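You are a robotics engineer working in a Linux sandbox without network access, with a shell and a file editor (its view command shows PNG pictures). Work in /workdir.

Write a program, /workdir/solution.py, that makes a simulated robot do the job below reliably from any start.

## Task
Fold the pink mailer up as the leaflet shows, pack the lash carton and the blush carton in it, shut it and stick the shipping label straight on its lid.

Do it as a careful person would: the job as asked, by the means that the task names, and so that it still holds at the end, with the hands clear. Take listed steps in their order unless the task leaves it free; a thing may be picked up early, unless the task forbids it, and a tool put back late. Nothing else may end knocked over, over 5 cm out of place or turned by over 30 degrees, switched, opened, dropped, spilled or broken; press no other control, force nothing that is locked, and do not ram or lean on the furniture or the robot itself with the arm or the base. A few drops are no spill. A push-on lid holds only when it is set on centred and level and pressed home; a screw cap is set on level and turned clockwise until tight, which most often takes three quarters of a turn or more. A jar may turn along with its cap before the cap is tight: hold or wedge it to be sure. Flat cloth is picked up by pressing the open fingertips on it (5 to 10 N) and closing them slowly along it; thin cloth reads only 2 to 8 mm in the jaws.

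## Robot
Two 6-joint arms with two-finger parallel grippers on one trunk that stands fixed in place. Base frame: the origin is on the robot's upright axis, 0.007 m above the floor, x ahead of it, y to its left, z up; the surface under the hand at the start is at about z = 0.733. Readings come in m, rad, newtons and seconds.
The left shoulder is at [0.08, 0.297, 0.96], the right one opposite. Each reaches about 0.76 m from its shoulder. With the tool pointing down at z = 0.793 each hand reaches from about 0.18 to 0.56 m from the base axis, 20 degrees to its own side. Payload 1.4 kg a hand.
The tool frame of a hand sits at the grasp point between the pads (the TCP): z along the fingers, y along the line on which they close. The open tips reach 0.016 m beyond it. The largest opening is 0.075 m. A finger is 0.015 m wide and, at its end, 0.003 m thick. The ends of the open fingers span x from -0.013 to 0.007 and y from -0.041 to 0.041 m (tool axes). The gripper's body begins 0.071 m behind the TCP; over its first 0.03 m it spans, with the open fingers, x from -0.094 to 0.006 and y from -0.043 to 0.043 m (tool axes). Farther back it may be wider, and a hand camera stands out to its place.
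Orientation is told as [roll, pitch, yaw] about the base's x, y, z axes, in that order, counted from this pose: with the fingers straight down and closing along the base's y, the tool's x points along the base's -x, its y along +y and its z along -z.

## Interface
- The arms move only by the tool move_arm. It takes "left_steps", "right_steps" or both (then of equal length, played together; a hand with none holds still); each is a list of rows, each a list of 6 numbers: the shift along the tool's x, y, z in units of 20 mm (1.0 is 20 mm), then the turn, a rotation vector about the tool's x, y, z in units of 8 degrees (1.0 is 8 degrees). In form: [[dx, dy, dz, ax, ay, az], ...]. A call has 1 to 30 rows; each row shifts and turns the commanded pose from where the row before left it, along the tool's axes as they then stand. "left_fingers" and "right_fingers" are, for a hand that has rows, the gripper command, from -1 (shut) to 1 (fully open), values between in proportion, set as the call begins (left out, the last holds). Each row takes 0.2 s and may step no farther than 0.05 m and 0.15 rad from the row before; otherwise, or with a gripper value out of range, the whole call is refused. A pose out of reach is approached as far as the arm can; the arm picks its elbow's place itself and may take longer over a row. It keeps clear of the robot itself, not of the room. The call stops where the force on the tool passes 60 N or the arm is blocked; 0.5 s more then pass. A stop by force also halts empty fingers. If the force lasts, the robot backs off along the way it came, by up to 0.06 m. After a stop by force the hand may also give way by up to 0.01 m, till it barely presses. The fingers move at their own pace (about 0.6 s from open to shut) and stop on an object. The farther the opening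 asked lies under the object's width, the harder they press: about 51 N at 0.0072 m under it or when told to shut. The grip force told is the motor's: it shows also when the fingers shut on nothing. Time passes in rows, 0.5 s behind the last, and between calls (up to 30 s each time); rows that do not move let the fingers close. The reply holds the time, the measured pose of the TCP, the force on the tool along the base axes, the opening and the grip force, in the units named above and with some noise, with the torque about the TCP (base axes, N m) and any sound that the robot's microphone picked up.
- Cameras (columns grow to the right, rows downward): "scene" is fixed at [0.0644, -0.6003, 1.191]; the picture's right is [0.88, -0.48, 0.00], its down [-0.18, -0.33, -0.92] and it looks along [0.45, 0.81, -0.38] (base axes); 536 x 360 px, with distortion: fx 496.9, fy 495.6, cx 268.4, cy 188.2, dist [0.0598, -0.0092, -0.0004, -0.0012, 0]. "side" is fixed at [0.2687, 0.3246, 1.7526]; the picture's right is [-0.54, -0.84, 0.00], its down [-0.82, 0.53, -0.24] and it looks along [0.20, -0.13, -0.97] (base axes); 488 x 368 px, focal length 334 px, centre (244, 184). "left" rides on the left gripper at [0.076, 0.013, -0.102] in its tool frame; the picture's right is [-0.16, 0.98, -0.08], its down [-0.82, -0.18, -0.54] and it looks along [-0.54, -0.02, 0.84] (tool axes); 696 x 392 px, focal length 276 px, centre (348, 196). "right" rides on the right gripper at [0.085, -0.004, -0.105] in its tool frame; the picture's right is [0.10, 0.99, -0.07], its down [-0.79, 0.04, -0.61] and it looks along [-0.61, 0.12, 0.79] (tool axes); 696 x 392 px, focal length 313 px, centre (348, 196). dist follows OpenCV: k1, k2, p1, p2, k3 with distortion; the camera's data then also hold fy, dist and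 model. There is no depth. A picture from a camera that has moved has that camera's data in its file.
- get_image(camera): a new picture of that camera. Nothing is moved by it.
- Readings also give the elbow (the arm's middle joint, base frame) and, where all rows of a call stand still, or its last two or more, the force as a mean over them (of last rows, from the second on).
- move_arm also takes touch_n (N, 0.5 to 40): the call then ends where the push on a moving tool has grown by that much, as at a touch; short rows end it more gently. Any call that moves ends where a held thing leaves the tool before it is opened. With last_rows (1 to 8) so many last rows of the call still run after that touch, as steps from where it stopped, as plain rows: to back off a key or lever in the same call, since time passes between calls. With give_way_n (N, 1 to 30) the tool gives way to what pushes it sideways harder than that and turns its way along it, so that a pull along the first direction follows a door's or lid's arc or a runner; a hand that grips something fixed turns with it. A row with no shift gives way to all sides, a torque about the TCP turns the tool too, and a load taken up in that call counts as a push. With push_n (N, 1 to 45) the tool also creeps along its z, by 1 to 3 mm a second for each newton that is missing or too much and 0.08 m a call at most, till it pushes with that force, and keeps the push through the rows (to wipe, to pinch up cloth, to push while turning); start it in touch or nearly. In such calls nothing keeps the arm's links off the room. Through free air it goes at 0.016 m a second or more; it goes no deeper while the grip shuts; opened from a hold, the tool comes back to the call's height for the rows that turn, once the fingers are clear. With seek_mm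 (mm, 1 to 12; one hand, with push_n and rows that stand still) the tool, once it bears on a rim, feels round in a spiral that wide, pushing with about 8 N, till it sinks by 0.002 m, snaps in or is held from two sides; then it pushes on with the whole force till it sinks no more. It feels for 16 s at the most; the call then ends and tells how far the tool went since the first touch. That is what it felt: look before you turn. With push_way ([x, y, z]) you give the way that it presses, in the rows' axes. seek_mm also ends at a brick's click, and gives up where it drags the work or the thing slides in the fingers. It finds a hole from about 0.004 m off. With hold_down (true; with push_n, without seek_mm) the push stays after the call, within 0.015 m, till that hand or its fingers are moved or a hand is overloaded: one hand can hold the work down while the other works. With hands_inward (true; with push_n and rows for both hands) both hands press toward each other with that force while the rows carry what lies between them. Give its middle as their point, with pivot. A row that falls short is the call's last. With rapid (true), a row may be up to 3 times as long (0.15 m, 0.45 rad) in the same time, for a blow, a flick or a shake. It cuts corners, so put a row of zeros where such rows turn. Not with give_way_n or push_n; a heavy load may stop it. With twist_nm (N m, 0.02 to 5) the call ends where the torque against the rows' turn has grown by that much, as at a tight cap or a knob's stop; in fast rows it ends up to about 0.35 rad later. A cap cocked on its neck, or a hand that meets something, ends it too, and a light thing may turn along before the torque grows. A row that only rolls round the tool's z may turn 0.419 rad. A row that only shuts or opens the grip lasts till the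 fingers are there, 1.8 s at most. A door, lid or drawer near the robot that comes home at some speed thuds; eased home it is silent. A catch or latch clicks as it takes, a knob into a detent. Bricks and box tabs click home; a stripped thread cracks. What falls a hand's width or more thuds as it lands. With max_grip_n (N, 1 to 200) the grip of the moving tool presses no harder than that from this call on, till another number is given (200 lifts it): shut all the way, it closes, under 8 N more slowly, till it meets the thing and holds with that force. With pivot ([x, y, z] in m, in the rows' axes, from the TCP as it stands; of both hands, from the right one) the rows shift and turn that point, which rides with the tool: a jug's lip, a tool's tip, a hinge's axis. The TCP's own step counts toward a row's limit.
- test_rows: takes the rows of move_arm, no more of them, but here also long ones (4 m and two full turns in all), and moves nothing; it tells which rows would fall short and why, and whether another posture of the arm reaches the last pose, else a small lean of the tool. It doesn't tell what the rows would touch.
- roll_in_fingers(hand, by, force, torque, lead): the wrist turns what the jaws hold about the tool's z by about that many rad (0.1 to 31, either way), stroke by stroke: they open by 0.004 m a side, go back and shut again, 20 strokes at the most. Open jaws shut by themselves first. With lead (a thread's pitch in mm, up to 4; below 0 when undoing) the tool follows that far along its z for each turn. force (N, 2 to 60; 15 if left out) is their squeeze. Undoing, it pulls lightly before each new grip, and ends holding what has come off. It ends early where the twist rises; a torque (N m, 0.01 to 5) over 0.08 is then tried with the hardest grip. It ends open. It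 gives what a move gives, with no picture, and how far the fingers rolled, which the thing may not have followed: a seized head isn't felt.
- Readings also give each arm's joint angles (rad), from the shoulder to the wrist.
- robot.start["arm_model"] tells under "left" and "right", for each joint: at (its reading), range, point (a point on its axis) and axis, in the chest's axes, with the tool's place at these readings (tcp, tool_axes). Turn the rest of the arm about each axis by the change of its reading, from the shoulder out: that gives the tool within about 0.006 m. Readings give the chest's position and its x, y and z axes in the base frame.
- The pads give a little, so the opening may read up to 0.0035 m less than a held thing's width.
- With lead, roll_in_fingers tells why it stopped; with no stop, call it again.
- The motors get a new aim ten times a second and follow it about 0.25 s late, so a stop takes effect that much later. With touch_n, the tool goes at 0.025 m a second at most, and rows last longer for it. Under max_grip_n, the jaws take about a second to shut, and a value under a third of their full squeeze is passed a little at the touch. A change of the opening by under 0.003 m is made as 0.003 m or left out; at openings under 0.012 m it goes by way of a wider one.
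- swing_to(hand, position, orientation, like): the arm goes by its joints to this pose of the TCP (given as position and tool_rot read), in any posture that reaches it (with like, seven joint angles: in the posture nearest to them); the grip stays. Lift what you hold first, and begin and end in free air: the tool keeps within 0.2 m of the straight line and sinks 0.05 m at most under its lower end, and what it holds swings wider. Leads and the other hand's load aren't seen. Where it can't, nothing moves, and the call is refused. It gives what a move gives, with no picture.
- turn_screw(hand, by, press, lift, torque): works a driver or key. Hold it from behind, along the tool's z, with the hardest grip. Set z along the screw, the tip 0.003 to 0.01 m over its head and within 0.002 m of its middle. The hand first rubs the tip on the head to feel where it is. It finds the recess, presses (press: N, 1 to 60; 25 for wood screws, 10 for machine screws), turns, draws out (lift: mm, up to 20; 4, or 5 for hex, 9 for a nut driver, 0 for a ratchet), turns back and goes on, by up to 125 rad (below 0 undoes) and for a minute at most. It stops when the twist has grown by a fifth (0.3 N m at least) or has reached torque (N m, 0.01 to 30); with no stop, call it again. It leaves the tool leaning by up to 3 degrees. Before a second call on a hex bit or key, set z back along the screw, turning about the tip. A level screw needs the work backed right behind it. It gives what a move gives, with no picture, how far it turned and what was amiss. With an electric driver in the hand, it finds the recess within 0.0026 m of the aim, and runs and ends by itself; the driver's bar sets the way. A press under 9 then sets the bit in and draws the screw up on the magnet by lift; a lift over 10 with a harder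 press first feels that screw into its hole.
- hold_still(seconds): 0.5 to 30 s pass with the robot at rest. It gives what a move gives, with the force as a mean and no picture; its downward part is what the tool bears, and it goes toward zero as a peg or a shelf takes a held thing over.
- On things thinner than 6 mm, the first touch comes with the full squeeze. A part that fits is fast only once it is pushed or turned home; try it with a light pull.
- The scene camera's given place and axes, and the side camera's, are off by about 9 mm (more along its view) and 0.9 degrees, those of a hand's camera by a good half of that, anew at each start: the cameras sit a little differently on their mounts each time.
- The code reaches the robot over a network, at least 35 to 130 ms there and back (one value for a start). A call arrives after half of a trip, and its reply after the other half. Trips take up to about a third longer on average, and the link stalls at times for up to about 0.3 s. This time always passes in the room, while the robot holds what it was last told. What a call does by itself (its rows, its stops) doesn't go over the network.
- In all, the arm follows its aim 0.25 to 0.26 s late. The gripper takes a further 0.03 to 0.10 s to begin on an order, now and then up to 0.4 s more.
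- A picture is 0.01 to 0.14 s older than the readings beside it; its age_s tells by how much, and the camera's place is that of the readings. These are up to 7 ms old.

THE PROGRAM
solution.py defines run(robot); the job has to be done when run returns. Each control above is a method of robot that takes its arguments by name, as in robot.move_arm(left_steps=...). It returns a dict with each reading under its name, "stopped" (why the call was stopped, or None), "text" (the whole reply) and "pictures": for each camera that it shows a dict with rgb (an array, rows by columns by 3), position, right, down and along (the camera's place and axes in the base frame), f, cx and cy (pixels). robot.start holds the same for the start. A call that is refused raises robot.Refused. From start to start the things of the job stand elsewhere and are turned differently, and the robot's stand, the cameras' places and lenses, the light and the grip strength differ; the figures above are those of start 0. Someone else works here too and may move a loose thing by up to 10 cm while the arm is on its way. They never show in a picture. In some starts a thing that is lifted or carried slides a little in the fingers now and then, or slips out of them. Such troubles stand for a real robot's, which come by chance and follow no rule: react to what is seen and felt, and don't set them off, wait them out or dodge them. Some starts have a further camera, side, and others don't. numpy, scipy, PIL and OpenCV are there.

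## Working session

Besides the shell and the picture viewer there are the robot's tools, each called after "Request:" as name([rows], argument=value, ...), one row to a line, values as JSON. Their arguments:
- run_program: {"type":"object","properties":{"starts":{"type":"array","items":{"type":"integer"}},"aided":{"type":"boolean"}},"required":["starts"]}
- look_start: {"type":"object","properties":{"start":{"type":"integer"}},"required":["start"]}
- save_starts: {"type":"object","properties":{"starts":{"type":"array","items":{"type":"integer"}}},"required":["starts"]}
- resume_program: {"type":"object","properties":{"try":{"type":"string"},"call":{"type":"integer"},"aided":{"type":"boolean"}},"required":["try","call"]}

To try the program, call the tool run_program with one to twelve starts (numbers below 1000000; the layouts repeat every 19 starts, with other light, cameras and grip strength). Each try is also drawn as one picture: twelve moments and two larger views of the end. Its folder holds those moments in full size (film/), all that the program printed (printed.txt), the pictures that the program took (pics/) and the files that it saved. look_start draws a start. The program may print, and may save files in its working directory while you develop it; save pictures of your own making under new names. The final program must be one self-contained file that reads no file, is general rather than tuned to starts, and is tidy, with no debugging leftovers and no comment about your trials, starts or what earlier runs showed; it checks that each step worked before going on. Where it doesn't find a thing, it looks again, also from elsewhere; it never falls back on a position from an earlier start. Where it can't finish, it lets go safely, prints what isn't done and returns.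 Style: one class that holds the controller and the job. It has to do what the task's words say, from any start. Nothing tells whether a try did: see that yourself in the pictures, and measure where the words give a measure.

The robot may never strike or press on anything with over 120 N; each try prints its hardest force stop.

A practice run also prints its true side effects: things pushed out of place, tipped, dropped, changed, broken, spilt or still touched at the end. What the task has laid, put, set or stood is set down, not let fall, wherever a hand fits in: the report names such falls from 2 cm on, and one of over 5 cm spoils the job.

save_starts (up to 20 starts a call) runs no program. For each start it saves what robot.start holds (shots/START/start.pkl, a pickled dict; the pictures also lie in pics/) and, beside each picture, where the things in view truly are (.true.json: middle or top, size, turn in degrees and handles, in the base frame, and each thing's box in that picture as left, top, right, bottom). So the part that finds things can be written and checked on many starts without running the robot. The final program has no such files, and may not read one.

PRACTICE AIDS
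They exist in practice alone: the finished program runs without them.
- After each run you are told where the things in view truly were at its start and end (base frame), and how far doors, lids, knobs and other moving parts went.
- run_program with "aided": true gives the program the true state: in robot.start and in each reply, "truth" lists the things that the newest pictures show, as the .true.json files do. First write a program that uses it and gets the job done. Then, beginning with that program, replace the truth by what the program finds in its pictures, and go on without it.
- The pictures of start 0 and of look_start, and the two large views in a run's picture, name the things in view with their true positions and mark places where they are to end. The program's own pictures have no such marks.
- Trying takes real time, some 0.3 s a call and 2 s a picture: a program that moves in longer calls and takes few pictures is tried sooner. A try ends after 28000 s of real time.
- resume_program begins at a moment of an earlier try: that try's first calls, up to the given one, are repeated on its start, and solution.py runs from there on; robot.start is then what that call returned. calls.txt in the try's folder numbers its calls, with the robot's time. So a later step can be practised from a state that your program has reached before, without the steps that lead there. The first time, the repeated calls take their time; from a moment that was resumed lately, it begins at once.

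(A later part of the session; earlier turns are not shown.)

```bash
cd /workdir && cat > dev/e7.py <<'E'
def balls0(hand,tool):
    q,m=arm_joints(hand,tool); F=arm_frames(hand,q); out=[]
    for k,a,b,r,n in ((6,(-44,0,-90),(-44,0,-170),30,4),(6,(95,0,-120),(95,0,-120),22,1),(6,(0,0,10),(-10,0,-50),10,4),(6,(-75,0,-65),(-10,0,-65),35,2),(3,(0,0,0),(60,0,-74),32,3),(2,(0,0,60),(245,0,60),35,7)):
        out+=[np.r_[carry(F[k],p),r] for p in np.linspace(a,b,n)]
    return np.array(out),m
def experiment(j,tag):
    rng=np.random.default_rng(int(j.robot.start['left_position'][1]*1e4)); D=[]
    def rnd(hand,p):
        for _ in range(200):
            t=rng.uniform(0,75)*DEG; a=rng.uniform(0,7); c=rng.normal(size=3)
            T=pose(p,aimed((np.sin(t)*np.cos(a),np.sin(t)*np.sin(a),-np.cos(t)),c))
            if arm_joints(hand,T)[1]>.15: return T
    def beam(b): return (np.linalg.norm(np.maximum(np.abs(b[:,:3]-[0,0,860])-[125,400,30],0),axis=1)-b[:,3]).min()
    def gap(a,b): return (np.linalg.norm(a[:,None,:3]-b[:,:3],axis=2)-a[:,None,3]-b[:,3]).min()
    def test(hand,T,d):
        st=invert(j.aim[hand])@T
        rows=[np.r_[st[:3,3]/20,to_rotvec(st[:3,:3])/(8*DEG)].tolist()]+[np.r_[T[:3,:3].T@d*4/20,0,0,0].tolist()]*29
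        r=j.robot.r.test_rows(**{hand+'_steps':rows}); D.append(dict(hand=hand,T=T,d=d,text=r['text'],other=j.read_tool(OTHER[hand]),w={h:j.opening(h) for h in SIDE}))
    def probe(hand,kind):
        o=balls0(OTHER[hand],j.read_tool(OTHER[hand]))[0]
        for _ in range(300):
            if kind=='beam': p=np.array([380,SIDE[hand]*rng.uniform(-150,450),rng.uniform(730,900)]); d=unit([-1,rng.normal()*.2,rng.uniform(-.3,.1)])
            else:
                d=unit([rng.normal()*.7,-SIDE[hand],rng.normal()*.25]); p=j.read_tool(OTHER[hand])[:3,3]+rng.normal(size=3)*[40,0,30]-250*d
            T=rnd(hand,p+100*d)
            if T is None: continue
            for s in range(0,300,10):
                T[:3,3]=p+s*d; b,m=balls0(hand,T); g=(beam(b),gap(b,o))
                if min(g)<0: break
            if s<60 or min(g)>0 or (g[0]<0)!=(kind=='beam') or max(g)<30 or m<.1: continue
            T[:3,3]=p+(s-60)*d
            if arm_joints(hand,T)[1]<.1: continue
            return test(hand,T,d)
    j.move(left=[j.hover('left',330,430,250)],right=[j.hover('right',330,250,200)])
    for i in range(80): probe('right','beam')
    for k in range(14):
        while True:
            T=rnd('left',np.array([rng.uniform(330,450),rng.uniform(20,120),920]))
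            if T is not None and balls0('left',T)[0][:,2].min()>880 and beam(balls0('left',T)[0])>40 and balls0('left',T)[0][:,0].max()<580: break
        j.move(right=[j.hover('right',330,330,200)])
        q0,q1=arm_joints('left',j.aim['left'])[0],arm_joints('left',T)[0]
        w=75 if k%3==0 else 0
        try: j.move(fingers={'left':w,'right':w},speed=220,left=[(arm_frames('left',q)[6]@pose(TIP),np.zeros(3)) for q in np.linspace(q0,q1,8)],right=[j.hover('right',330,330,200)])
        except RuntimeError as e: dprint(e); continue
        for i in range(14): probe('right','arm')
    pickle.dump(D,open('probe.pkl','wb')); dprint(len(D)); [dprint(d['text'][-170:]) for d in D[::30]]
E
./build.sh dev/e7.py
```

```text
(no output)
```

Request:
run_program(starts=[12,18], aided=true)

```text
start 12: the program ran to its end; ended at 96 s after 305 calls; force stops 0; side effects: none; picture: runs/015_start12/film.png
truly, at the start (base frame, m): pink mailer middle [0.431, -0.052, 0.739], turned -104.0 degrees; lash carton middle [0.59, 0.329, 0.746], turned -130.0 degrees; pink mailer inside top [0.435, -0.053, 0.741], turned -104.0 degrees; blush carton middle [0.572, 0.235, 0.747], turned -6.0 degrees; shipping label middle [0.515, -0.459, 0.813], turned -136.0 degrees; pink mailer right front ear middle [0.318, -0.147, 0.739], turned to -0.0 degrees (shut 90.0, open 0.0); pink mailer front wall middle [0.346, -0.031, 0.739], turned to 0.0 degrees (shut 90.0, open 0.0); pink mailer right outer wall middle [0.4, -0.178, 0.739], turned to -0.0 degrees (shut 90.0, open 0.0); pink mailer right wall top middle [0.391, -0.212, 0.739], turned to 0.0 degrees (shut 90.0, open 0.0); pink mailer right inner wall middle [0.383, -0.245, 0.739], turned to 0.0 degrees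 (shut 90.0, open 0.0); pink mailer right back ear middle [0.486, -0.19, 0.739], turned to 0.0 degrees (shut 90.0, open 0.0); pink mailer back wall middle [0.517, -0.074, 0.739], turned to -0.0 degrees (shut 90.0, open 0.0); pink mailer left front ear middle [0.377, 0.085, 0.739], turned to -0.0 degrees (shut 90.0, open 0.0); pink mailer left outer wall middle [0.463, 0.074, 0.739], turned to -0.0 degrees (shut 90.0, open 0.0); pink mailer right lid wing middle [0.574, -0.202, 0.739], turned to 0.0 degrees (shut 90.0, open 0.0); pink mailer left wall top middle [0.472, 0.108, 0.739], turned to 0.0 degrees (shut 90.0, open 0.0)
truly, at the end (base frame, m): pink mailer middle [0.431, -0.052, 0.739], turned -104.0 degrees; lash carton middle [0.59, 0.329, 0.746], turned -130.0 degrees; pink mailer inside top [0.435, -0.053, 0.741], turned -104.0 degrees; blush carton middle [0.572, 0.235, 0.747], turned -6.0 degrees; shipping label middle [0.515, -0.459, 0.813], turned -136.0 degrees; pink mailer left front ear middle [0.377, 0.085, 0.739], turned to -0.0 degrees (shut 90.0, open 0.0); pink mailer front wall middle [0.346, -0.031, 0.739], turned to 0.0 degrees (shut 90.0, open 0.0); pink mailer left outer wall middle [0.463, 0.074, 0.739], turned to -0.0 degrees (shut 90.0, open 0.0); pink mailer left wall top middle [0.472, 0.108, 0.739], turned to 0.0 degrees (shut 90.0, open 0.0); pink mailer right inner wall middle [0.383, -0.245, 0.739], turned to 0.0 degrees (shut 90.0, open 0.0); pink mailer left inner wall middle [0.48, 0.141, 0.739], turned to 0.0 degrees (shut 90.0, open 0.0); pink mailer right wall top middle [0.391, -0.212, 0.739], turned to 0.0 degrees (shut 90.0, open 0.0); pink mailer right front ear middle [0.318, -0.147, 0.739], turned to -0.0 degrees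 (shut 90.0, open 0.0); pink mailer left back ear middle [0.545, 0.043, 0.739], turned to 0.0 degrees (shut 90.0, open 0.0); pink mailer back wall middle [0.517, -0.074, 0.739], turned to -0.0 degrees (shut 90.0, open 0.0); pink mailer right outer wall middle [0.4, -0.178, 0.739], turned to -0.0 degrees (shut 90.0, open 0.0)
truly, parts that move: pink mailer right front ear turns from 90 (shut) to 0 (open) degrees: -0 at the start, -0 to -0 on the way, -0 at the end; pink mailer front wall turns from 90 (shut) to 0 (open) degrees: 0 at the start, 0 to 0 on the way, 0 at the end; pink mailer right outer wall turns from 90 (shut) to 0 (open) degrees: -0 at the start, -0 to -0 on the way, -0 at the end; pink mailer right wall top turns from 90 (shut) to 0 (open) degrees: 0 at the start, 0 to 0 on the way, 0 at the end; pink mailer right inner wall turns from 90 (shut) to 0 (open) degrees: 0 at the start, 0 to 0 on the way, 0 at the end; pink mailer right back ear turns from 90 (shut) to 0 (open) degrees: 0 at the start, 0 to 0 on the way, 0 at the end; pink mailer back wall turns from 90 (shut) to 0 (open) degrees: -0 at the start, -0 to -0 on the way, -0 at the end; pink mailer left front ear turns from 90 (shut) to 0 (open) degrees: -0 at the start, -0 to -0 on the way, -0 at the end

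start 18: the program ran to its end; ended at 93 s after 305 calls; force stops 0; side effects: none; picture: runs/015_start18/film.png
truly, at the start (base frame, m): pink mailer middle [0.401, -0.124, 0.732], turned -99.0 degrees; lash carton middle [0.479, 0.153, 0.739], turned 37.0 degrees; pink mailer inside top [0.405, -0.125, 0.733], turned -99.0 degrees; blush carton middle [0.557, 0.27, 0.74], turned -18.0 degrees; shipping label middle [0.446, -0.536, 0.805], turned -91.0 degrees; pink mailer right front ear middle [0.296, -0.229, 0.732], turned to -0.0 degrees (shut 90.0, open 0.0); pink mailer right outer wall middle [0.38, -0.252, 0.732], turned to -0.0 degrees (shut 90.0, open 0.0); pink mailer right wall top middle [0.375, -0.287, 0.732], turned to 0.0 degrees (shut 90.0, open 0.0); pink mailer right inner wall middle [0.369, -0.321, 0.732], turned to 0.0 degrees (shut 90.0, open 0.0); pink mailer front wall middle [0.314, -0.11, 0.732], turned to 0.0 degrees (shut 90.0, open 0.0); pink mailer right back ear middle [0.467, -0.256, 0.732], turned to 0.0 degrees (shut 90.0, open 0.0); pink mailer back wall middle [0.488, -0.138, 0.732], turned to -0.0 degrees (shut 90.0, open 0.0); pink mailer left front ear middle [0.334, 0.008, 0.732], turned to -0.0 degrees (shut 90.0, open 0.0); pink mailer right lid wing middle [0.556, -0.26, 0.732], turned to 0.0 degrees (shut 90.0, open 0.0); pink mailer left outer wall middle [0.421, 0.004, 0.732], turned to -0.0 degrees (shut 90.0, open 0.0); pink mailer lid middle [0.573, -0.151, 0.732], turned to -0.0 degrees (shut 90.0, open 0.0)
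truly, at the end (base frame, m): pink mailer middle [0.401, -0.124, 0.732], turned -99.0 degrees; lash carton middle [0.479, 0.153, 0.739], turned 37.0 degrees; pink mailer inside top [0.405, -0.125, 0.733], turned -99.0 degrees; blush carton middle [0.557, 0.27, 0.74], turned -18.0 degrees; shipping label middle [0.446, -0.536, 0.805], turned -91.0 degrees; pink mailer left wall top middle [0.427, 0.039, 0.732], turned to 0.0 degrees (shut 90.0, open 0.0); pink mailer left outer wall middle [0.421, 0.004, 0.732], turned to -0.0 degrees (shut 90.0, open 0.0); pink mailer left inner wall middle [0.432, 0.073, 0.732], turned to 0.0 degrees (shut 90.0, open 0.0); pink mailer left back ear middle [0.505, -0.019, 0.732], turned to 0.0 degrees (shut 90.0, open 0.0); pink mailer left front ear middle [0.334, 0.008, 0.732], turned to -0.0 degrees (shut 90.0, open 0.0); pink mailer right inner wall middle [0.369, -0.321, 0.732], turned to 0.0 degrees (shut 90.0, open 0.0); pink mailer right wall top middle [0.375, -0.287, 0.732], turned to 0.0 degrees (shut 90.0, open 0.0); pink mailer right outer wall middle [0.38, -0.252, 0.732], turned to -0.0 degrees (shut 90.0, open 0.0); pink mailer right front ear middle [0.296, -0.229, 0.732], turned to -0.0 degrees (shut 90.0, open 0.0); pink mailer left lid wing middle [0.591, -0.043, 0.732], turned to 0.0 degrees (shut 90.0, open 0.0); pink mailer back wall middle [0.488, -0.138, 0.732], turned to -0.0 degrees (shut 90.0, open 0.0)
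truly, parts that move: pink mailer right front ear turns from 90 (shut) to 0 (open) degrees: -0 at the start, -0 to -0 on the way, -0 at the end; pink mailer right outer wall turns from 90 (shut) to 0 (open) degrees: -0 at the start, -0 to -0 on the way, -0 at the end; pink mailer right wall top turns from 90 (shut) to 0 (open) degrees: 0 at the start, 0 to 0 on the way, 0 at the end; pink mailer right inner wall turns from 90 (shut) to 0 (open) degrees: 0 at the start, 0 to 0 on the way, 0 at the end; pink mailer front wall turns from 90 (shut) to 0 (open) degrees: 0 at the start, 0 to 0 on the way, 0 at the end; pink mailer right back ear turns from 90 (shut) to 0 (open) degrees: 0 at the start, 0 to 0 on the way, 0 at the end; pink mailer back wall turns from 90 (shut) to 0 (open) degrees: -0 at the start, -0 to -0 on the way, -0 at the end; pink mailer left front ear turns from 90 (shut) to 0 (open) degrees: -0 at the start, -0 to -0 on the way, -0 at the end
```

```bash
cd /workdir && ./last.sh
```

```text
## runs/015_start12
276
 20, 21, 22, 23, 24, 25, 26, 27, 28, 29, 30 (row 1: the arm would meet the robot's body; short by 0.051 m and 0.192 rad; no clear posture reaches the last pose from here)
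 20, 21, 22, 23, 24, 25, 26, 27, 28, 29, 30 (row 1: the arm would meet the robot's body; short by 0.083 m and 0.227 rad; no clear posture reaches the last pose from here)
9, 20, 21, 22, 23, 24, 25, 26, 27, 28, 29, 30 (row 7: the arm would meet the robot's body; short by 0.004 m and 0.0 rad; no clear posture reaches the last pose from here)
 other arm; short by 0.005 m and 0.0 rad; no clear posture reaches the last pose from here; it does with the tool turned by [0.349, 0.384, 0.052] rad about the base axes)
every row is in reach
s posture; short by 0.006 m and 0.0 rad; no clear posture reaches the last pose from here; it does with the tool turned by [0.227, 0.035, -0.122] rad about the base axes)
every row is in reach
every row is in reach
er arm; short by 0.101 m and 0.489 rad; no clear posture reaches the last pose from here; it does with the tool turned by [-0.157, 0.489, -0.105] rad about the base axes)
 other arm; short by 0.004 m and 0.0 rad; no clear posture reaches the last pose from here; it does with the tool turned by [0.157, 0.175, 0.105] rad about the base axes)
## runs/015_start18
276
, 20, 21, 22, 23, 24, 25, 26, 27, 28, 29, 30 (row 14: the arm would meet the robot's body; short by 0.006 m and 0.0 rad; no clear posture reaches the last pose from here)
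's body; short by 0.007 m and 0.0 rad; no clear posture reaches the last pose from here; it does with the tool turned by [-0.506, -0.157, -0.017] rad about the base axes)
bot's body; short by 0.005 m and 0.0 rad; no clear posture reaches the last pose from here; it does with the tool turned by [-0.524, -0.087, 0.0] rad about the base axes)
her arm; short by 0.006 m and 0.0 rad; no clear posture reaches the last pose from here; it does with the tool turned by [-0.157, -0.209, -0.052] rad about the base axes)
every row is in reach
 other arm; short by 0.003 m and 0.0 rad; no clear posture reaches the last pose from here; it does with the tool turned by [0.367, 0.367, 0.017] rad about the base axes)
her arm; short by 0.101 m and 0.646 rad; no clear posture reaches the last pose from here; it does with the tool turned by [0.314, -0.419, 0.017] rad about the base axes)
every row is in reach
every row is in reach
 other arm; short by 0.004 m and 0.0 rad; no clear posture reaches the last pose from here; it does with the tool turned by [0.017, -0.227, 0.14] rad about the base axes)
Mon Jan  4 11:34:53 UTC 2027
```

```bash
cd /workdir && cat > t7.py <<'E'
from lib import *
import re,glob,collections
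D=[d for f in glob.glob('runs/015*/probe.pkl') for d in pickle.load(open(f,'rb'))]
C=collections.Counter(); S=[]
for d in D:
    m=re.search(r'\(row (\d+): ([^;]*);',d['text'])
    if not m: C['ok']+=1; continue
    n,why=int(m[1]),m[2]; C[why,n==1]+=1
    if n>1 and 'meet' in why:
        T=d['T'].copy(); T[:3,3]+=d['d']*4*(n-1.5)
        S.append((why,arm_frames('right',arm_joints('right',T)[0]),arm_frames('left',arm_joints('left',d['other'])[0]),d['w']['left']))
print(C)
FB=np.array([s[1] for s in S if 'body' in s[0]]); A=[s for s in S if 'other' in s[0]]
FA,FO,W=np.array([s[1] for s in A]),np.array([s[2] for s in A]),np.array([s[3] for s in A])
# link, a, b, ra, rb
M=[(6,(-44,0,-95),(-44,0,-166),30,30),(6,(95,0,-120),(0,0,-105),22,8),(6,(0,0,12),(-15,0,-50),5,22),(6,(-5,0,5),(-75,0,-55),8,22),(6,(-78,-35,-68),(-78,35,-68),16,16),(6,(-8,-35,-68),(-8,35,-68),16,16),
   (3,(0,0,-74),(62,0,-74),30,32),(3,(0,0,0),(50,0,-50),30,25),(3,(0,-20,0),(0,20,0),30,30),(2,(40,0,60),(200,0,60),38,32),(1,(0,0,0),(0,0,264),45,45)]
x0=np.array([np.r_[a,b,ra,rb] for _,a,b,ra,rb in M]).ravel(); K=[m[0] for m in M]
def balls(F,x):
    x=x.reshape(-1,8); t=np.linspace(0,1,8)[:,None]; P=[];R=[]
    for k,m in zip(K,x):
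        p=m[:3]+(m[3:6]-m[:3])*t; P.append(np.einsum('nij,kj->nki',F[:,k,:3,:3],p)+F[:,k,None,:3,3]); R.append(m[6]+(m[7]-m[6])*t[:,0])
    return np.concatenate(P,1),np.concatenate(R)
def res(v,full=False):
    x=x0+v[3:]*5; P,R=balls(FB,x)
    g=np.hypot(np.maximum(P[...,0]-125-v[0]*20,0),np.maximum(np.maximum(P[...,2]-890-v[1]*20,830+v[2]*40-P[...,2]),0))-R
    a,b=balls(FA,x)[0],balls(FO,x)[0]; h=(np.linalg.norm(a[:,:,None]-b[:,None],axis=3)-R[:,None]-R).reshape(len(a),-1)
    if full: return g.min(1),g.argmin(1)//8,h.min(1),np.c_[h.argmin(1)//len(R)//8,h.argmin(1)%len(R)//8]
    return np.r_[g.min(1)/3,h.min(1)/3,v]
v=np.zeros(len(x0)+3)
for it in range(2):
    g,gi,h,hi=res(v,True)
    print('beam',len(g),np.percentile(g,[5,25,50,75,95]),{k:(int((gi==k).sum()),round(np.median(g[gi==k]))) for k in set(gi.tolist())})
    print('arm',len(h),np.percentile(h,[5,25,50,75,95]),{k:(int((hi==k).any(1).sum()),round(np.median(h[(hi==k).any(1)]))) for k in set(hi.ravel().tolist())}, np.percentile(h[W>50],[5,50,95]))
    if not it: v=least_squares(res,v,loss='soft_l1',max_nfev=12).x
print(v[:3]*[20,20,40]+[125,890,830]); print(np.c_[K,(x0+v[3:]*5).reshape(-1,8)].round())
E
time python3 t7.py; python3 - <<'E'
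import cv2,glob
from mont import mont
fs=sorted(glob.glob('/workdir/runs/015_start12/film/*.png'))[3:12]
print(cv2.imread(fs[0]).shape); mont('/workdir/v/a.png',3,536,fs)
E
```

```text
Counter({('the arm would meet the other arm', False): 243, 'ok': 135, ("the arm would meet the robot's body", False): 84, ("the arm would meet the robot's body", True): 67, ('the arm would meet the other arm', True): 13, ('joint 4 at its end (1 is at the shoulder)', False): 4, ("the arm can't take that pose from this posture", False): 2, ('joint 4 at its end (1 is at the shoulder)', True): 2, ('joint 6 at its end (1 is at the shoulder)', True): 1, ('joint 3 at its end (1 is at the shoulder)', True): 1})
beam 84 [-12.   14.6  21.4  25.   25. ] {0: (1, 18), 1: (35, 19), 2: (1, 16), 3: (4, -11), 4: (3, -4), 6: (6, 20), 8: (3, 3), 10: (31, 25)}
arm 243 [-28.1 -18.6  -7.3   3.7  14.4] {0: (24, -8), 1: (40, -13), 2: (22, -20), 3: (75, -15), 4: (111, -9), 5: (48, -17), 6: (102, 4), 7: (3, 5), 8: (17, 10), 9: (2, 16)} [-28.1  -1.8  15.3]
beam 84 [-4.8 -0.3 -0.1  0.2  0.7] {1: (3, -1), 2: (1, -4), 3: (2, -7), 4: (1, -7), 8: (1, -22), 10: (76, 0)}
arm 243 [-9.1 -3.7 -0.8  2.8 12. ] {0: (35, -1), 1: (31, -1), 2: (18, -3), 3: (27, -1), 4: (88, -1), 5: (18, 0), 6: (157, 0), 7: (2, 0), 8: (30, 0), 9: (7, 0)} [-9.1 -0.5 14.5]
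[103.1 902.3 828.8]
[[   6.  -43.   -1.  -98.  -42.   -6. -167.   18.   33.]
 [   6.   93.    1. -116.   -1.    1. -104.    5.    2.]
 [   6.   -2.   -1.   15.  -17.    5.  -50.    6.    7.]
 [   6.   -8.   -0.    9.  -79.    4.  -54.    7.    3.]
 [   6.  -88.  -36.  -65.  -83.   35.  -66.    6.    7.]
 [   6.  -11.  -36.  -65.  -14.   40.  -74.    1.    9.]
 [   3.   -2.    0.  -68.   64.   -0.  -75.   34.   35.]
 [   3.   -0.   -0.   -0.   50.   -0.  -50.   30.   25.]
 [   3.    4.  -21.   -6.    0.   19.   -3.   32.   33.]
 [   2.   40.   -0.   59.  200.   -0.   57.   39.   35.]
 [   1.    1.   -0.   -3.   -0.    0.  264.   55.   45.]]
(400, 640, 3)
real	1m0.125s
user	0m54.563s
sys	0m6.775s
```

View /workdir/v/a.png

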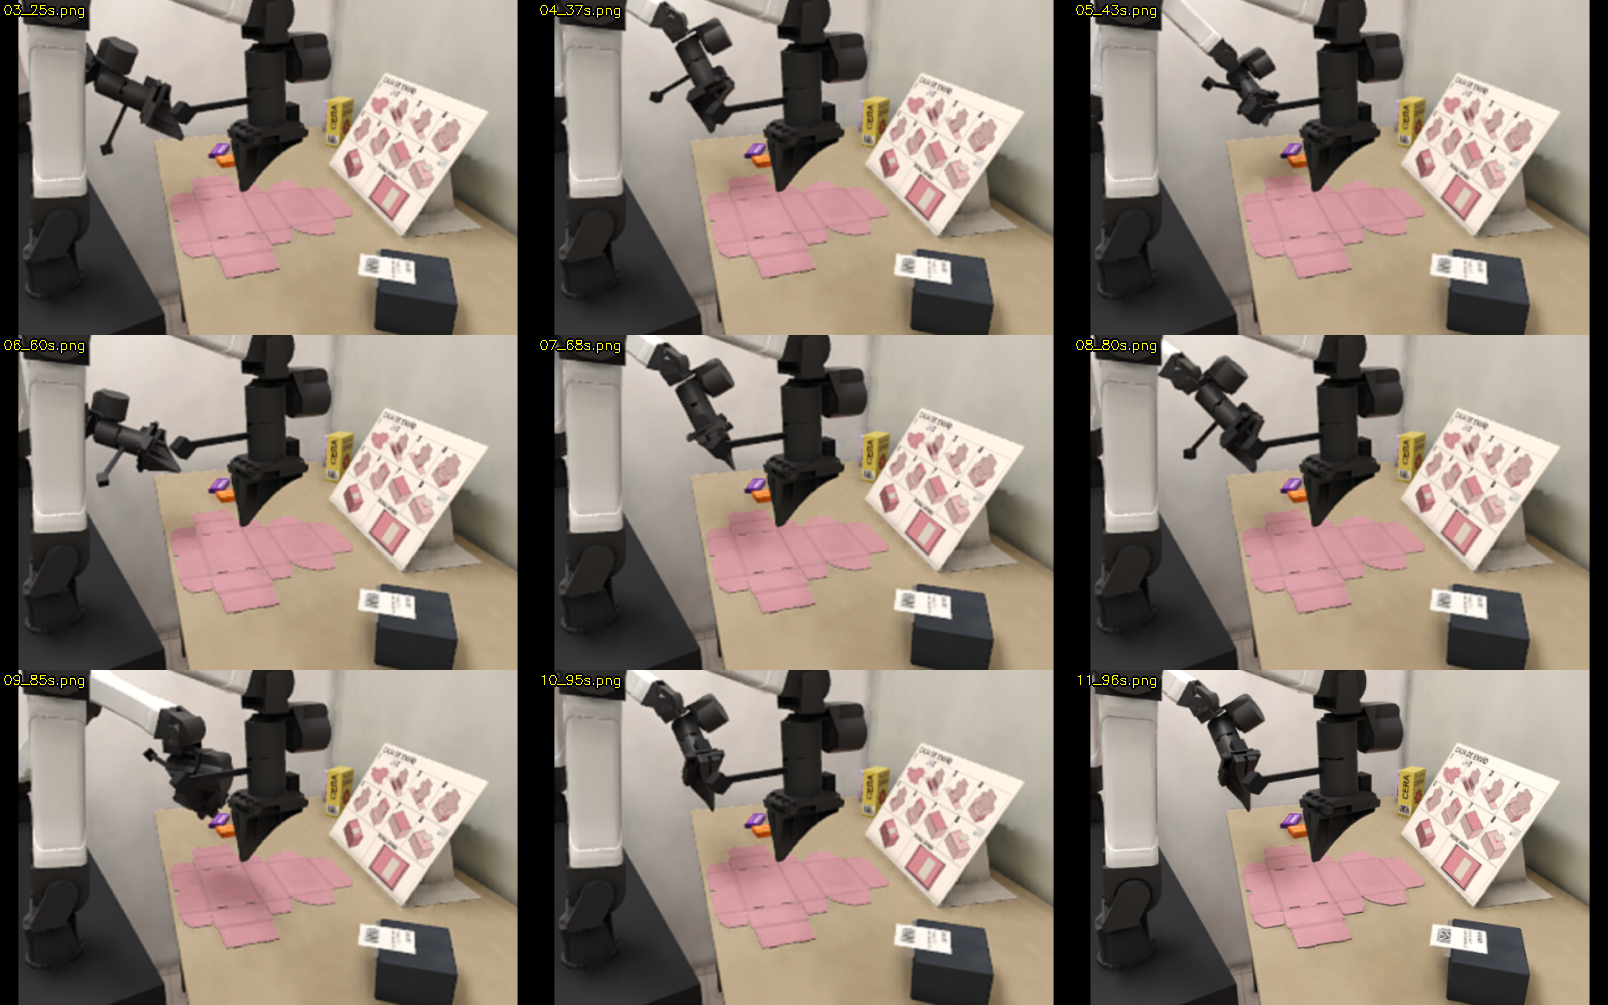

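```bash
cd /workdir && cat > t8.py <<'E'
exec(open('t7.py').read().split('def res')[0])
M=[(6,(-44,0,-105),(-44,0,-166),29,33),(6,(90,0,-112),(0,0,-105),14,4),(6,(0,0,12),(-8,0,-50),5,12),(6,(-5,0,5),(-79,0,-55),6,8),(6,(-86,-36,-66),(-86,36,-66),8,8),(6,(-6,-36,-66),(-6,36,-66),8,8),
   (3,(0,0,-74),(64,0,-74),33,35),(3,(0,-20,0),(0,20,0),32,32)]
x0=np.array([np.r_[a,b,ra,rb] for _,a,b,ra,rb in M]).ravel(); K=[m[0] for m in M]
P,R=balls(FB,x0)
im=np.full((500,500,3),255,np.uint8)
for p in P:
    for c,r in zip(p,R): cv2.circle(im,(int(c[0]),int(1150-c[2])),int(r),(200,100,100),-1)
for x in range(0,500,50): cv2.line(im,(x,0),(x,500),(0,0,0),1); cv2.line(im,(0,x),(500,x),(0,0,0),1); cv2.putText(im,str(1150-x),(0,x),0,.4,(0,0,255))
for p in P:
    i=(p[:,0]-R).argmin(); cv2.circle(im,(int(p[i,0]-R[i]),int(1150-p[i,2])),2,(0,0,255) if i//8==1 else (0,160,0),-1)
cv2.imwrite('v/a.png',im)
E
python3 t8.py
```

```text
Counter({('the arm would meet the other arm', False): 243, 'ok': 135, ("the arm would meet the robot's body", False): 84, ("the arm would meet the robot's body", True): 67, ('the arm would meet the other arm', True): 13, ('joint 4 at its end (1 is at the shoulder)', False): 4, ("the arm can't take that pose from this posture", False): 2, ('joint 4 at its end (1 is at the shoulder)', True): 2, ('joint 6 at its end (1 is at the shoulder)', True): 1, ('joint 3 at its end (1 is at the shoulder)', True): 1})
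```

View /workdir/v/a.png

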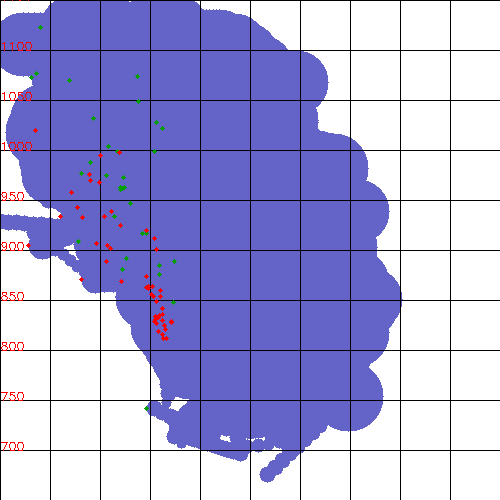

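```bash
cd /workdir && cat > t9.py <<'E'
exec(open('t8.py').read().split('im=np')[0])
def g(v):
    a=np.hypot(np.maximum(P[...,0]-v[0],0),np.maximum(np.maximum(P[...,2]-v[1],v[2]-P[...,2]),0))-R
    b=np.hypot(np.maximum(np.hypot(P[...,0]-60,P[...,1]+300)-v[3],0),np.maximum(P[...,2]-v[4],0)+np.maximum(860-P[...,2],0))-R
    U=FB[:,1,None,:3,3]+np.linspace(0,1,15)[:,None]*(FB[:,2,None,:3,3]-FB[:,1,None,:3,3])
    c=np.linalg.norm(P[:,:,None]-U[:,None],axis=3).min(2)-R-v[5]
    d=np.hypot(P[...,0]-v[6],P[...,1])-R-30
    return np.array([a.min(1),b.min(1),c.min(1),d.min(1)]).T
v=least_squares(lambda v:g(v).min(1)/3,[150,860,825,45,960,40,0],loss='soft_l1').x; print(v)
G=g(v)
for k in range(4): print(k,np.sort(G[G.argmin(1)==k,k]).round())
E
python3 t9.py
```

```text
Counter({('the arm would meet the other arm', False): 243, 'ok': 135, ("the arm would meet the robot's body", False): 84, ("the arm would meet the robot's body", True): 67, ('the arm would meet the other arm', True): 13, ('joint 4 at its end (1 is at the shoulder)', False): 4, ("the arm can't take that pose from this posture", False): 2, ('joint 4 at its end (1 is at the shoulder)', True): 2, ('joint 6 at its end (1 is at the shoulder)', True): 1, ('joint 3 at its end (1 is at the shoulder)', True): 1})
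[  161.3   884.    758.9   124.3   926.5    42.3 -1537.4]
0 [-34. -31. -24. -21. -16. -15. -14. -14. -14. -14. -13. -12. -10. -10.  -9.  -9.  -9.  -8.  -8.  -8.  -8.  -7.  -7.  -6.  -6.  -6.  -6.  -6.  -5.  -5.  -5.  -5.  -3.  -2.  -2.  -2.  -1.  -1.  -1.  -1.  -0.   0.   1.
   1.   1.   2.   2.   2.   2.   2.   3.   3.   4.   4.   4.   5.   7.   8.   9.   9.  10.  10.  11.  12.  12.  13.  13.  14.  14.  18.  19.  22.]
1 [-14. -14. -14. -14. -11.  -8.  -8.  -7.  -3.  -1.   2.  10.]
2 []
3 []
```

```bash
cd /workdir && cat > t9.py <<'E'
exec(open('t8.py').read().split('im=np')[0])
def g(v,arg=False):
    x=x0.copy(); x[8]=v[4]; x[10]=v[5]; x[14]=v[6]
    P,R=balls(FB,x)
    a=np.hypot(np.maximum(P[...,0]-v[0],0),np.maximum(np.maximum(P[...,2]-v[1],v[2]-P[...,2]),0))-R-v[3]
    b=np.hypot(np.maximum(np.hypot(P[...,0]-60,P[...,1]+300)-v[7],0),np.maximum(P[...,2]-960,0)+np.maximum(860-P[...,2],0))-R-v[3]
    U=FB[:,1,None,:3,3]+np.linspace(0,1,15)[:,None]*(FB[:,2,None,:3,3]-FB[:,1,None,:3,3])
    c=np.linalg.norm(P[:,:,None]-U[:,None],axis=3).min(2)-R-v[8]
    A=np.array([a,b,c])
    return (A.min(2).T,A.argmin(2).T,P) if arg else A.min(2).T
best=None
for m in (10,30,50):
  v0=np.array([150-m,890,850,m,90,-112,14,45,40.])
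  f=least_squares(lambda v:np.r_[g(v).min(1)/3,(v-v0)/20],v0,loss='cauchy'); print(f.cost,f.x)
  if best is None or f.cost<best.cost: best=f
G,I,P=g(best.x,True)
for k in range(3):
  for l in range(8):
    s=(G.argmin(1)==k)&(I[:,k]//8==l)
    if s.any(): print(k,l,np.sort(G[s,k]).round())
for i in np.where(np.abs(G.min(1))>9)[0]: k=G[i].argmin(); print(G[i],I[i]//8,P[i,I[i,k]])
E
python3 t9.py
```

```text
Counter({('the arm would meet the other arm', False): 243, 'ok': 135, ("the arm would meet the robot's body", False): 84, ("the arm would meet the robot's body", True): 67, ('the arm would meet the other arm', True): 13, ('joint 4 at its end (1 is at the shoulder)', False): 4, ("the arm can't take that pose from this posture", False): 2, ('joint 4 at its end (1 is at the shoulder)', True): 2, ('joint 6 at its end (1 is at the shoulder)', True): 1, ('joint 3 at its end (1 is at the shoulder)', True): 1})
48.03121436463163 [ 199.9  906.8  812.1  -13.5   90.  -112.    14.    45.    38.9]
49.473105437444374 [ 177.4  933.1  795.3  -13.7   90.  -112.    14.   140.4   39.1]
49.35063519466074 [ 200.   906.8  812.1  -13.5   90.  -112.    14.    52.8   39. ]
0 0 [-20. -20. -19. -19. -18. -17. -17.  -9.  -8.  -2.  -1.   1.]
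0 1 [-1. -1. -1. -1. -1. -1. -1. -1. -1. -1. -1. -1. -1. -1. -1. -1. -1. -1. -1. -1. -1. -1. -1. -1. -1. -1. -1. -1. -1. -1. -1. -1. -1. -1. -1. -1. -0.  0.  1.]
0 2 [1. 1. 1. 1. 2. 2. 2. 2. 2. 3. 4. 4. 4. 4. 5.]
0 3 [5.]
0 4 [5. 5. 5. 5. 5.]
0 5 [5.]
0 6 [-22. -22. -22. -22. -21. -20. -20. -20. -20.]
0 7 [-19.]
2 1 [-0.]
[-18.5 149.5 117.7] [7 6 7] [ 199.7 -137.   875.8]
[-20.4 102.9 110. ] [6 1 1] [ 174.2 -547.1  812.6]
[-19.  252.3 166. ] [0 7 7] [175.3  40.9 905.2]
[-17.8  51.3  65.7] [0 1 1] [ 186.4 -488.1  899.1]
[ -9.1 179.9 151.6] [0 2 5] [187.9 -46.8 913.2]
[-21.5 310.3 134.8] [6 1 1] [175.8 180.5 905.6]
[-21.5 257.3 181.3] [6 1 7] [196.9 136.6 895.3]
[-19.8 391.2 181.3] [6 1 7] [199.2 186.4 844.4]
[-19.5 156.  169.3] [0 5 7] [193.2 -76.8 817.5]
[-21.5 368.9 181.3] [6 4 7] [188.3 191.  888.3]
[-16.7 145.2 104. ] [0 1 7] [196.6 -73.4 902.4]
[-19.  104.2  86. ] [0 1 7] [150.1 -95.  902.9]
[-21.3 286.  177.1] [6 7 7] [195.3 101.5 906. ]
[-16.7 303.7 181.3] [0 1 7] [186.3 132.4 906.1]
[-19.5 303.8 180.2] [0 7 7] [187.8  92.1 902.4]
[-20.4  88.6 101. ] [6 1 7] [199.7 -99.2 876.6]
[-21.5 103.9  75.6] [6 1 7] [ 167.5 -543.5  895.6]
[-19.6 192.7 135.2] [6 7 7] [192.7  -2.5 907.1]
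```

```bash
cd /workdir && python3 - <<'E'
s=open('t9.py').read()
s=s.replace("a=np.hypot(np.maximum(P[...,0]-v[0],0),np.maximum(np.maximum(P[...,2]-v[1],v[2]-P[...,2]),0))-R-v[3]","u,w=P[...,0]-v[0],np.maximum(P[...,2]-v[1],v[2]-P[...,2]); a=np.hypot(np.maximum(u,0),np.maximum(w,0))+np.minimum(np.maximum(u,w),0)-R-v[3]")
s=s.replace("for m in (10,30,50):","for m,zt in ((10,890),(30,890),(10,860),(10,920),(40,860)):").replace("150-m,890,850","150-m,zt,zt-60")
open('t9.py','w').write(s)
E
python3 t9.py
```

```text
Counter({('the arm would meet the other arm', False): 243, 'ok': 135, ("the arm would meet the robot's body", False): 84, ("the arm would meet the robot's body", True): 67, ('the arm would meet the other arm', True): 13, ('joint 4 at its end (1 is at the shoulder)', False): 4, ("the arm can't take that pose from this posture", False): 2, ('joint 4 at its end (1 is at the shoulder)', True): 2, ('joint 6 at its end (1 is at the shoulder)', True): 1, ('joint 3 at its end (1 is at the shoulder)', True): 1})
80.68883542968175 [ 181.6  889.9  802.7  -19.3   90.  -112.    14.    45.    59.4]
96.60363363898239 [ 115.   870.6  816.    45.5   90.  -112.    14.    30.6   40. ]
80.03324500123828 [ 130.3  836.1  787.8   33.5   90.  -112.    14.    19.8   59.8]
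81.18333614960119 [ 178.2  884.8  811.5  -14.5   90.  -112.    14.    68.6   40. ]
80.22106346685281 [ 126.4  833.   790.1   38.    90.  -112.    14.    14.8   40. ]
0 0 [-2. -2. -1. -1. 14.]
0 1 [-15. -10.  -9.  -8.  -7.  -7.  -7.  -7.  -7.  -6.  -6.  -5.  -5.  -5.  -4.  -2.  -1.  -1.  -1.  -1.  -1.  -1.   0.   1.   1.   1.   2.   2.   3.   3.   5.   7.   8.  13.  22.]
0 2 [-5. -2.  1.  1.  6.  7.  9. 11. 17. 20. 20. 23. 28. 28.]
0 3 [-3.  9.]
0 4 [ 2.  2. 11. 11. 12. 14. 15. 16. 20. 33.]
0 5 [-32.  15.  21.  25.  29.]
0 6 [-42. -33.  -4.   0.   2.]
1 1 [-0.]
2 1 [-21.  -2.  -1.   1.  17.  22.]
2 5 [1.]
[ 10.8 270.1 159.8] [4 5 7] [181.3  11.  848. ]
[29.2 52.8 30.7] [5 5 0] [ 173.3 -286.9  892.2]
[28.5 55.  34.7] [2 5 5] [ 195.7 -343.4  850.6]
[ 28.3 189.9 148.1] [2 1 1] [200.1  -3.9 836.5]
[-33.1  81.1  89.2] [6 1 1] [ 163.7 -524.3  823.7]
[-14.9 121.3  94.6] [1 5 7] [135.8 -76.6 868.2]
[ 20.5 124.  107.7] [5 5 7] [ 191.9 -171.   843.7]
[ 13.6 230.5 145.2] [0 7 7] [190.4  49.3 885.6]
[-32.4  29.6  44.8] [5 1 1] [ 139.4 -481.7  822. ]
[ 10.9 288.5 114. ] [4 1 1] [182.8  85.9 824.2]
[19.7 68.4 56. ] [4 5 5] [ 167.1 -378.   885. ]
[ 25.1 212.9 137.3] [5 7 7] [187.9  44.4 869.6]
[ 19.9 144.7 120.9] [2 5 5] [186.9 -95.8 850.3]
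[ 32.9  99.7 102.7] [4 5 5] [ 182.9 -145.4  888.7]
[22.6 80.9 60. ] [2 5 5] [ 191.4 -249.7  838.3]
[ 20.3 225.8 158.8] [2 1 1] [188.7  36.4 843.3]
[  9.2 117.   96.2] [2 1 1] [ 178.  -111.9  795.1]
[ 16.  123.4  83.2] [4 1 7] [187.  -19.1 845.7]
[ 12.6 198.7 129.9] [1 7 7] [178.3 146.5 872.3]
[29.1 34.4 22.2] [5 1 1] [ 160.9 -312.3  920. ]
[ 14.3 179.5 128.3] [4 1 7] [131.2  11.3 891.9]
[ 22.3 257.5 160.5] [1 1 7] [108.   21.2 905.9]
[ -9.6  79.7 103.7] [1 1 1] [ 168.2 -393.5  828.4]
[ 15.3 117.7 116.3] [5 1 1] [187.1 -82.1 818.7]
[23.3 39.6 16.6] [2 1 1] [  91.2 -197.8  942.6]
[ 11.9 298.2 160.5] [4 6 7] [176.5  41.4 862.8]
[ -5.2  -4.2 -20.9] [2 1 1] [ 118.  -275.3  955.2]
[10.9 72.5 41.3] [2 1 1] [ 175.4 -147.3  856.4]
[-41.8  81.   54.8] [6 1 7] [ 148.2 -499.8  853.1]
[16.5 39.  20.4] [2 1 1] [ 184.2 -342.6  847. ]
[ 14.5 171.  114.3] [4 7 7] [183.9  98.  852.3]
```

```bash
cd /workdir && cat > t9.py <<'E'
exec(open('t7.py').read().split('# link')[0])
T=FB[:,6]; T=T[np.abs(carry(np.eye(4),T[:,:3,3])[:,1])<440]
def g(v):
    s=v[3:].reshape(-1,4); P=np.einsum('nij,kj->nki',T[:,:3,:3],s[:,:3])+T[:,None,:3,3]
    u,w=P[...,0]-v[0],np.maximum(P[...,2]-v[1],v[2]-P[...,2]); return np.hypot(np.maximum(u,0),np.maximum(w,0))+np.minimum(np.maximum(u,w),0)-s[:,3]
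rng=np.random.default_rng(0); out=[]
for i in range(25):
    v0=np.r_[130,870,800,0,0,0,40,-44,0,-70,70,-44,0,-166,60,85,0,-110,45]+rng.normal(size=19)*12
    f=least_squares(lambda v:np.r_[g(v).min(1)/4,(v-v0)/30],v0,loss='soft_l1'); out.append((f.cost,f.x))
for c,x in sorted(out,key=lambda t:t[0])[:3]: print(c,x,np.percentile(g(x).min(1),[5,15,50,85,95]),np.bincount(g(x).argmin(1)))
E
python3 t9.py
```

```text
Counter({('the arm would meet the other arm', False): 243, 'ok': 135, ("the arm would meet the robot's body", False): 84, ("the arm would meet the robot's body", True): 67, ('the arm would meet the other arm', True): 13, ('joint 4 at its end (1 is at the shoulder)', False): 4, ("the arm can't take that pose from this posture", False): 2, ('joint 4 at its end (1 is at the shoulder)', True): 2, ('joint 6 at its end (1 is at the shoulder)', True): 1, ('joint 3 at its end (1 is at the shoulder)', True): 1})
54.581014920709 [ 140.7  847.   806.5  -15.5   -1.4  -45.3   79.   -72.1   36.3  -65.6   50.   -40.3   24.4 -185.7   34.5   84.9   -6.5 -121.    38. ] [-12.6  -3.9   0.1   3.6   9.1] [30 14  4 34]
61.428155622157426 [ 139.3  850.3  810.7   10.1  -12.2   -3.5   35.6  -32.3   -2.9  -66.9   91.1  -48.4   16.1 -193.7   33.8   81.1   -7.2 -119.7   42.3] [-12.9  -5.1  -0.    3.9  12.4] [14 30  2 36]
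61.47918711932341 [ 135.6  847.1  813.3   13.2  -11.5   -0.9   36.8  -31.9   -2.8  -67.1   95.1  -45.9   16.1 -187.7   41.4   80.6   -7.1 -119.2   46.7] [-12.5  -5.1  -0.1   3.7  12.8] [14 28  3 37]
```

```bash
cd /workdir && python3 - <<'E'
s=open('src/a_head.py').read()
s=s.replace('''# Poses of the left''','''# The arm's shape as rows of balls: the frame that carries a row, its first and last ball (x, y, z, radius), its count.
SHAPE = [(frame, np.linspace(first, last, count)) for frame, first, last, count in (
    (6, (0, 0, 10, 6), (-8, 0, -50, 16), 5), (6, (-12, 0, -4, 6), (-79, 0, -55, 10), 5),
    (6, (-85, -35, -67, 11), (-85, 35, -67, 11), 4), (6, (-5, -35, -67, 11), (-5, 35, -67, 11), 4),
    (6, (-45, -33, -67, 13), (-45, 33, -67, 13), 3), (6, (-44, 0, -100, 30), (-44, 0, -166, 33), 4),
    (6, (92, 0, -115, 20), (92, 0, -115, 20), 1), (6, (65, 0, -112, 8), (0, 0, -108, 8), 4),
    (3, (20, 0, -74, 34), (64, 0, -74, 36), 3), (3, (0, -20, 0, 33), (0, 20, 0, 33), 2),
    (2, (0, 0, 40, 45), (205, 0, 60, 35), 6))]

# Poses of the left''')
s=s.replace('''def joint_torques''','''def arm_balls(frames):
    """Balls (x, y, z, radius) that fill the hand and the forearm."""
    return np.concatenate([np.c_[carry(frames[index], row[:, :3]), row[:, 3]] for index, row in SHAPE])


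def ball_gap(some, others):
    return (np.linalg.norm(some[:, None, :3] - others[:, :3], axis=2) - some[:, None, 3] - others[:, 3]).min()


def block_gap(balls, frame, half):
    """How far the nearest of the balls is from a block, given by its middle's frame and half its size."""
    beyond = np.abs(carry(invert(frame), balls[:, :3])) - half
    return (np.linalg.norm(np.maximum(beyond, 0), axis=1) + np.minimum(beyond.max(1), 0) - balls[:, 3]).min()


def body_gap(frames):
    """How far the hand is from where the robot's own guard stops it in front of the shoulders."""
    guard = np.c_[carry(frames[6], [(-32, 0, -67), (82, 0, -120), (-44, 0, -185)]), [93, 45, 45]]
    upper_arm = np.c_[np.linspace(frames[0][:3, 3] - [0, 0, 60], frames[2][:3, 3], 8), np.full(8, 30)]
    return min(block_gap(guard, pose((0, 0, 829)), (138, 440, 21)), ball_gap(guard[:2], upper_arm))


def joint_torques''')
open('src/a_head.py','w').write(s)
s=open('dry.py').read()
s=s.replace("        s.r['text']=''","""        F={h:S.arm_frames(h,S.arm_joints(h,s.aim[h])[0]) for h in S.SIDE}
        g=[S.body_gap(F['left']),S.body_gap(F['right']),S.ball_gap(S.arm_balls(F['left']),S.arm_balls(F['right']))]
        if min(g)<8: print('call',R.n+1,'body l, body r, arms',np.round(g))
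        s.r['text']=''""")
open('dry.py','w').write(s)
E
cat > dev/e6.py <<'E'
def experiment(j,tag):
    B=j.box; P=lambda p,R,F=(0,0,0):spot(j.box,p,R,F)
    now=lambda n:j.robot.T['pink mailer '+n]['now']
    RL=aimed((.9,-.15,-1),(0,-1,0))
    j.move(left=[P((5,35,60),RL),P((5,35,10),RL)],right=[j.hover('right',330,200,150)]); status(j,'',"left")
    j.move(left=[P((5,35,3),RL),P((5,35,3),RL,(0,0,-22))]); status(j,'',"left")
    RR=aimed((0,.25,-1),(1,0,0)); X=62
    def arc(a,r=63,f=0,dz=0,fz=0):
        a=a*DEG; return P(np.array((X,-56.5-r*np.cos(a),r*np.sin(a)+dz+3))+abs(RR[:,1])*w/2,RR,(0,f*np.cos(a),-f*np.sin(a)-fz))
    def go(*ps,tag=''): j.move(right=list(ps),speed=60); status(j,tag,'right')
    for w in (30,0):
        j.move(fingers={'right':w},right=[arc(0,69,0,60),arc(0,69,0,8)]); j.settle('right'); status(j,'',"right")
        go(arc(0,69,0,0,1)); go(arc(0,64,0,0,1),arc(0,64,4,0,1),tag='in'); go(arc(0,64,7,0,1),tag='in')
        for a in (2,5,9,14,20,28,36): go(arc(a,64,7,0,-1),tag=round(a))
        j.look('scene');j.look('right')
        go(arc(36,85),tag='free'); a0=now('front wall'); j.box=j.gauge@true_box(j.robot.T)
        if a0>5: break
    keep(j,'up')
E
./build.sh dev/e6.py;  python3 dry.py runs/008_start9/state_23_cal.pkl; rm -f state_*.pkl
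```

```text
== state 53 up
dry ok 53
```

Request:
resume_program(try="008_start9", call=23, aided=true)

```text
start 9: the program ran to its end; ended at 57 s after 34 calls; force stops 0; side effects: order box is still touched; picture: runs/016_start9/film.png
truly, at the start (base frame, m): pink mailer middle [0.439, 0.037, 0.74], turned -90.0 degrees; lash carton middle [0.579, 0.375, 0.748], turned 176.0 degrees; pink mailer inside top [0.443, 0.037, 0.742], turned -90.0 degrees; blush carton middle [0.628, 0.262, 0.748], turned -131.0 degrees; shipping label middle [0.562, -0.211, 0.814], turned -124.0 degrees; pink mailer right front ear middle [0.353, -0.083, 0.74], turned to -0.0 degrees (shut 90.0, open 0.0); pink mailer right outer wall middle [0.44, -0.093, 0.74], turned to -0.0 degrees (shut 90.0, open 0.0); pink mailer right wall top middle [0.44, -0.128, 0.74], turned to 0.0 degrees (shut 90.0, open 0.0); pink mailer right inner wall middle [0.44, -0.162, 0.74], turned to 0.0 degrees (shut 90.0, open 0.0); pink mailer front wall middle [0.352, 0.037, 0.74], turned to 0.0 degrees (shut 90.0, open 0.0); pink mailer right back ear middle [0.526, -0.083, 0.74], turned to 0.0 degrees (shut 90.0, open 0.0); pink mailer back wall middle [0.528, 0.037, 0.74], turned to -0.0 degrees (shut 90.0, open 0.0); pink mailer left front ear middle [0.353, 0.157, 0.74], turned to -0.0 degrees (shut 90.0, open 0.0); label feeder middle [0.596, -0.234, 0.776], turned -124.0 degrees; pink mailer left outer wall middle [0.439, 0.167, 0.74], turned to -0.0 degrees (shut 90.0, open 0.0); pink mailer right lid wing middle [0.614, -0.073, 0.74], turned to 0.0 degrees (shut 90.0, open 0.0)
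truly, at the end (base frame, m): pink mailer middle [0.44, 0.037, 0.74], turned -90.0 degrees; lash carton middle [0.579, 0.375, 0.748], turned 176.0 degrees; pink mailer inside top [0.444, 0.037, 0.742], turned -90.0 degrees; blush carton middle [0.628, 0.262, 0.748], turned -131.0 degrees; shipping label middle [0.562, -0.211, 0.814], turned -124.0 degrees; pink mailer back wall middle [0.528, 0.037, 0.741], turned to 0.0 degrees (shut 90.0, open 0.0); pink mailer right front ear middle [0.354, -0.084, 0.741], turned to 0.0 degrees (shut 90.0, open 0.0); pink mailer front wall middle [0.352, 0.036, 0.741], turned to -0.0 degrees (shut 90.0, open 0.0); pink mailer left back ear middle [0.526, 0.157, 0.741], turned to 0.0 degrees (shut 90.0, open 0.0); pink mailer left outer wall middle [0.439, 0.167, 0.741], turned to 0.1 degrees (shut 90.0, open 0.0); pink mailer lid middle [0.614, 0.038, 0.741], turned to -0.0 degrees (shut 90.0, open 0.0); pink mailer right back ear middle [0.527, -0.083, 0.741], turned to 0.0 degrees (shut 90.0, open 0.0); pink mailer right outer wall middle [0.441, -0.093, 0.741], turned to 0.0 degrees (shut 90.0, open 0.0); pink mailer left wall top middle [0.439, 0.202, 0.741], turned to 0.0 degrees (shut 90.0, open 0.0); pink mailer left front ear middle [0.353, 0.156, 0.741], turned to 0.0 degrees (shut 90.0, open 0.0); pink mailer right wall top middle [0.441, -0.128, 0.741], turned to -0.0 degrees (shut 90.0, open 0.0)
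truly, parts that move: pink mailer right front ear turns from 90 (shut) to 0 (open) degrees: -0 at the start, -0 to -0 on the way, 0 at the end; pink mailer right outer wall turns from 90 (shut) to 0 (open) degrees: -0 at the start, -0 to -0 on the way, 0 at the end; pink mailer right wall top turns from 90 (shut) to 0 (open) degrees: 0 at the start, 0 to 0 on the way, -0 at the end; pink mailer right inner wall turns from 90 (shut) to 0 (open) degrees: 0 at the start, 0 to 0 on the way, -0 at the end; pink mailer front wall turns from 90 (shut) to 0 (open) degrees: 0 at the start, 0 to 0 on the way, -0 at the end; pink mailer right back ear turns from 90 (shut) to 0 (open) degrees: 0 at the start, 0 to 0 on the way, 0 at the end; pink mailer back wall turns from 90 (shut) to 0 (open) degrees: -0 at the start, -0 to -0 on the way, 0 at the end; pink mailer left front ear turns from 90 (shut) to 0 (open) degrees: -0 at the start, -0 to -0 on the way, 0 at the end
```

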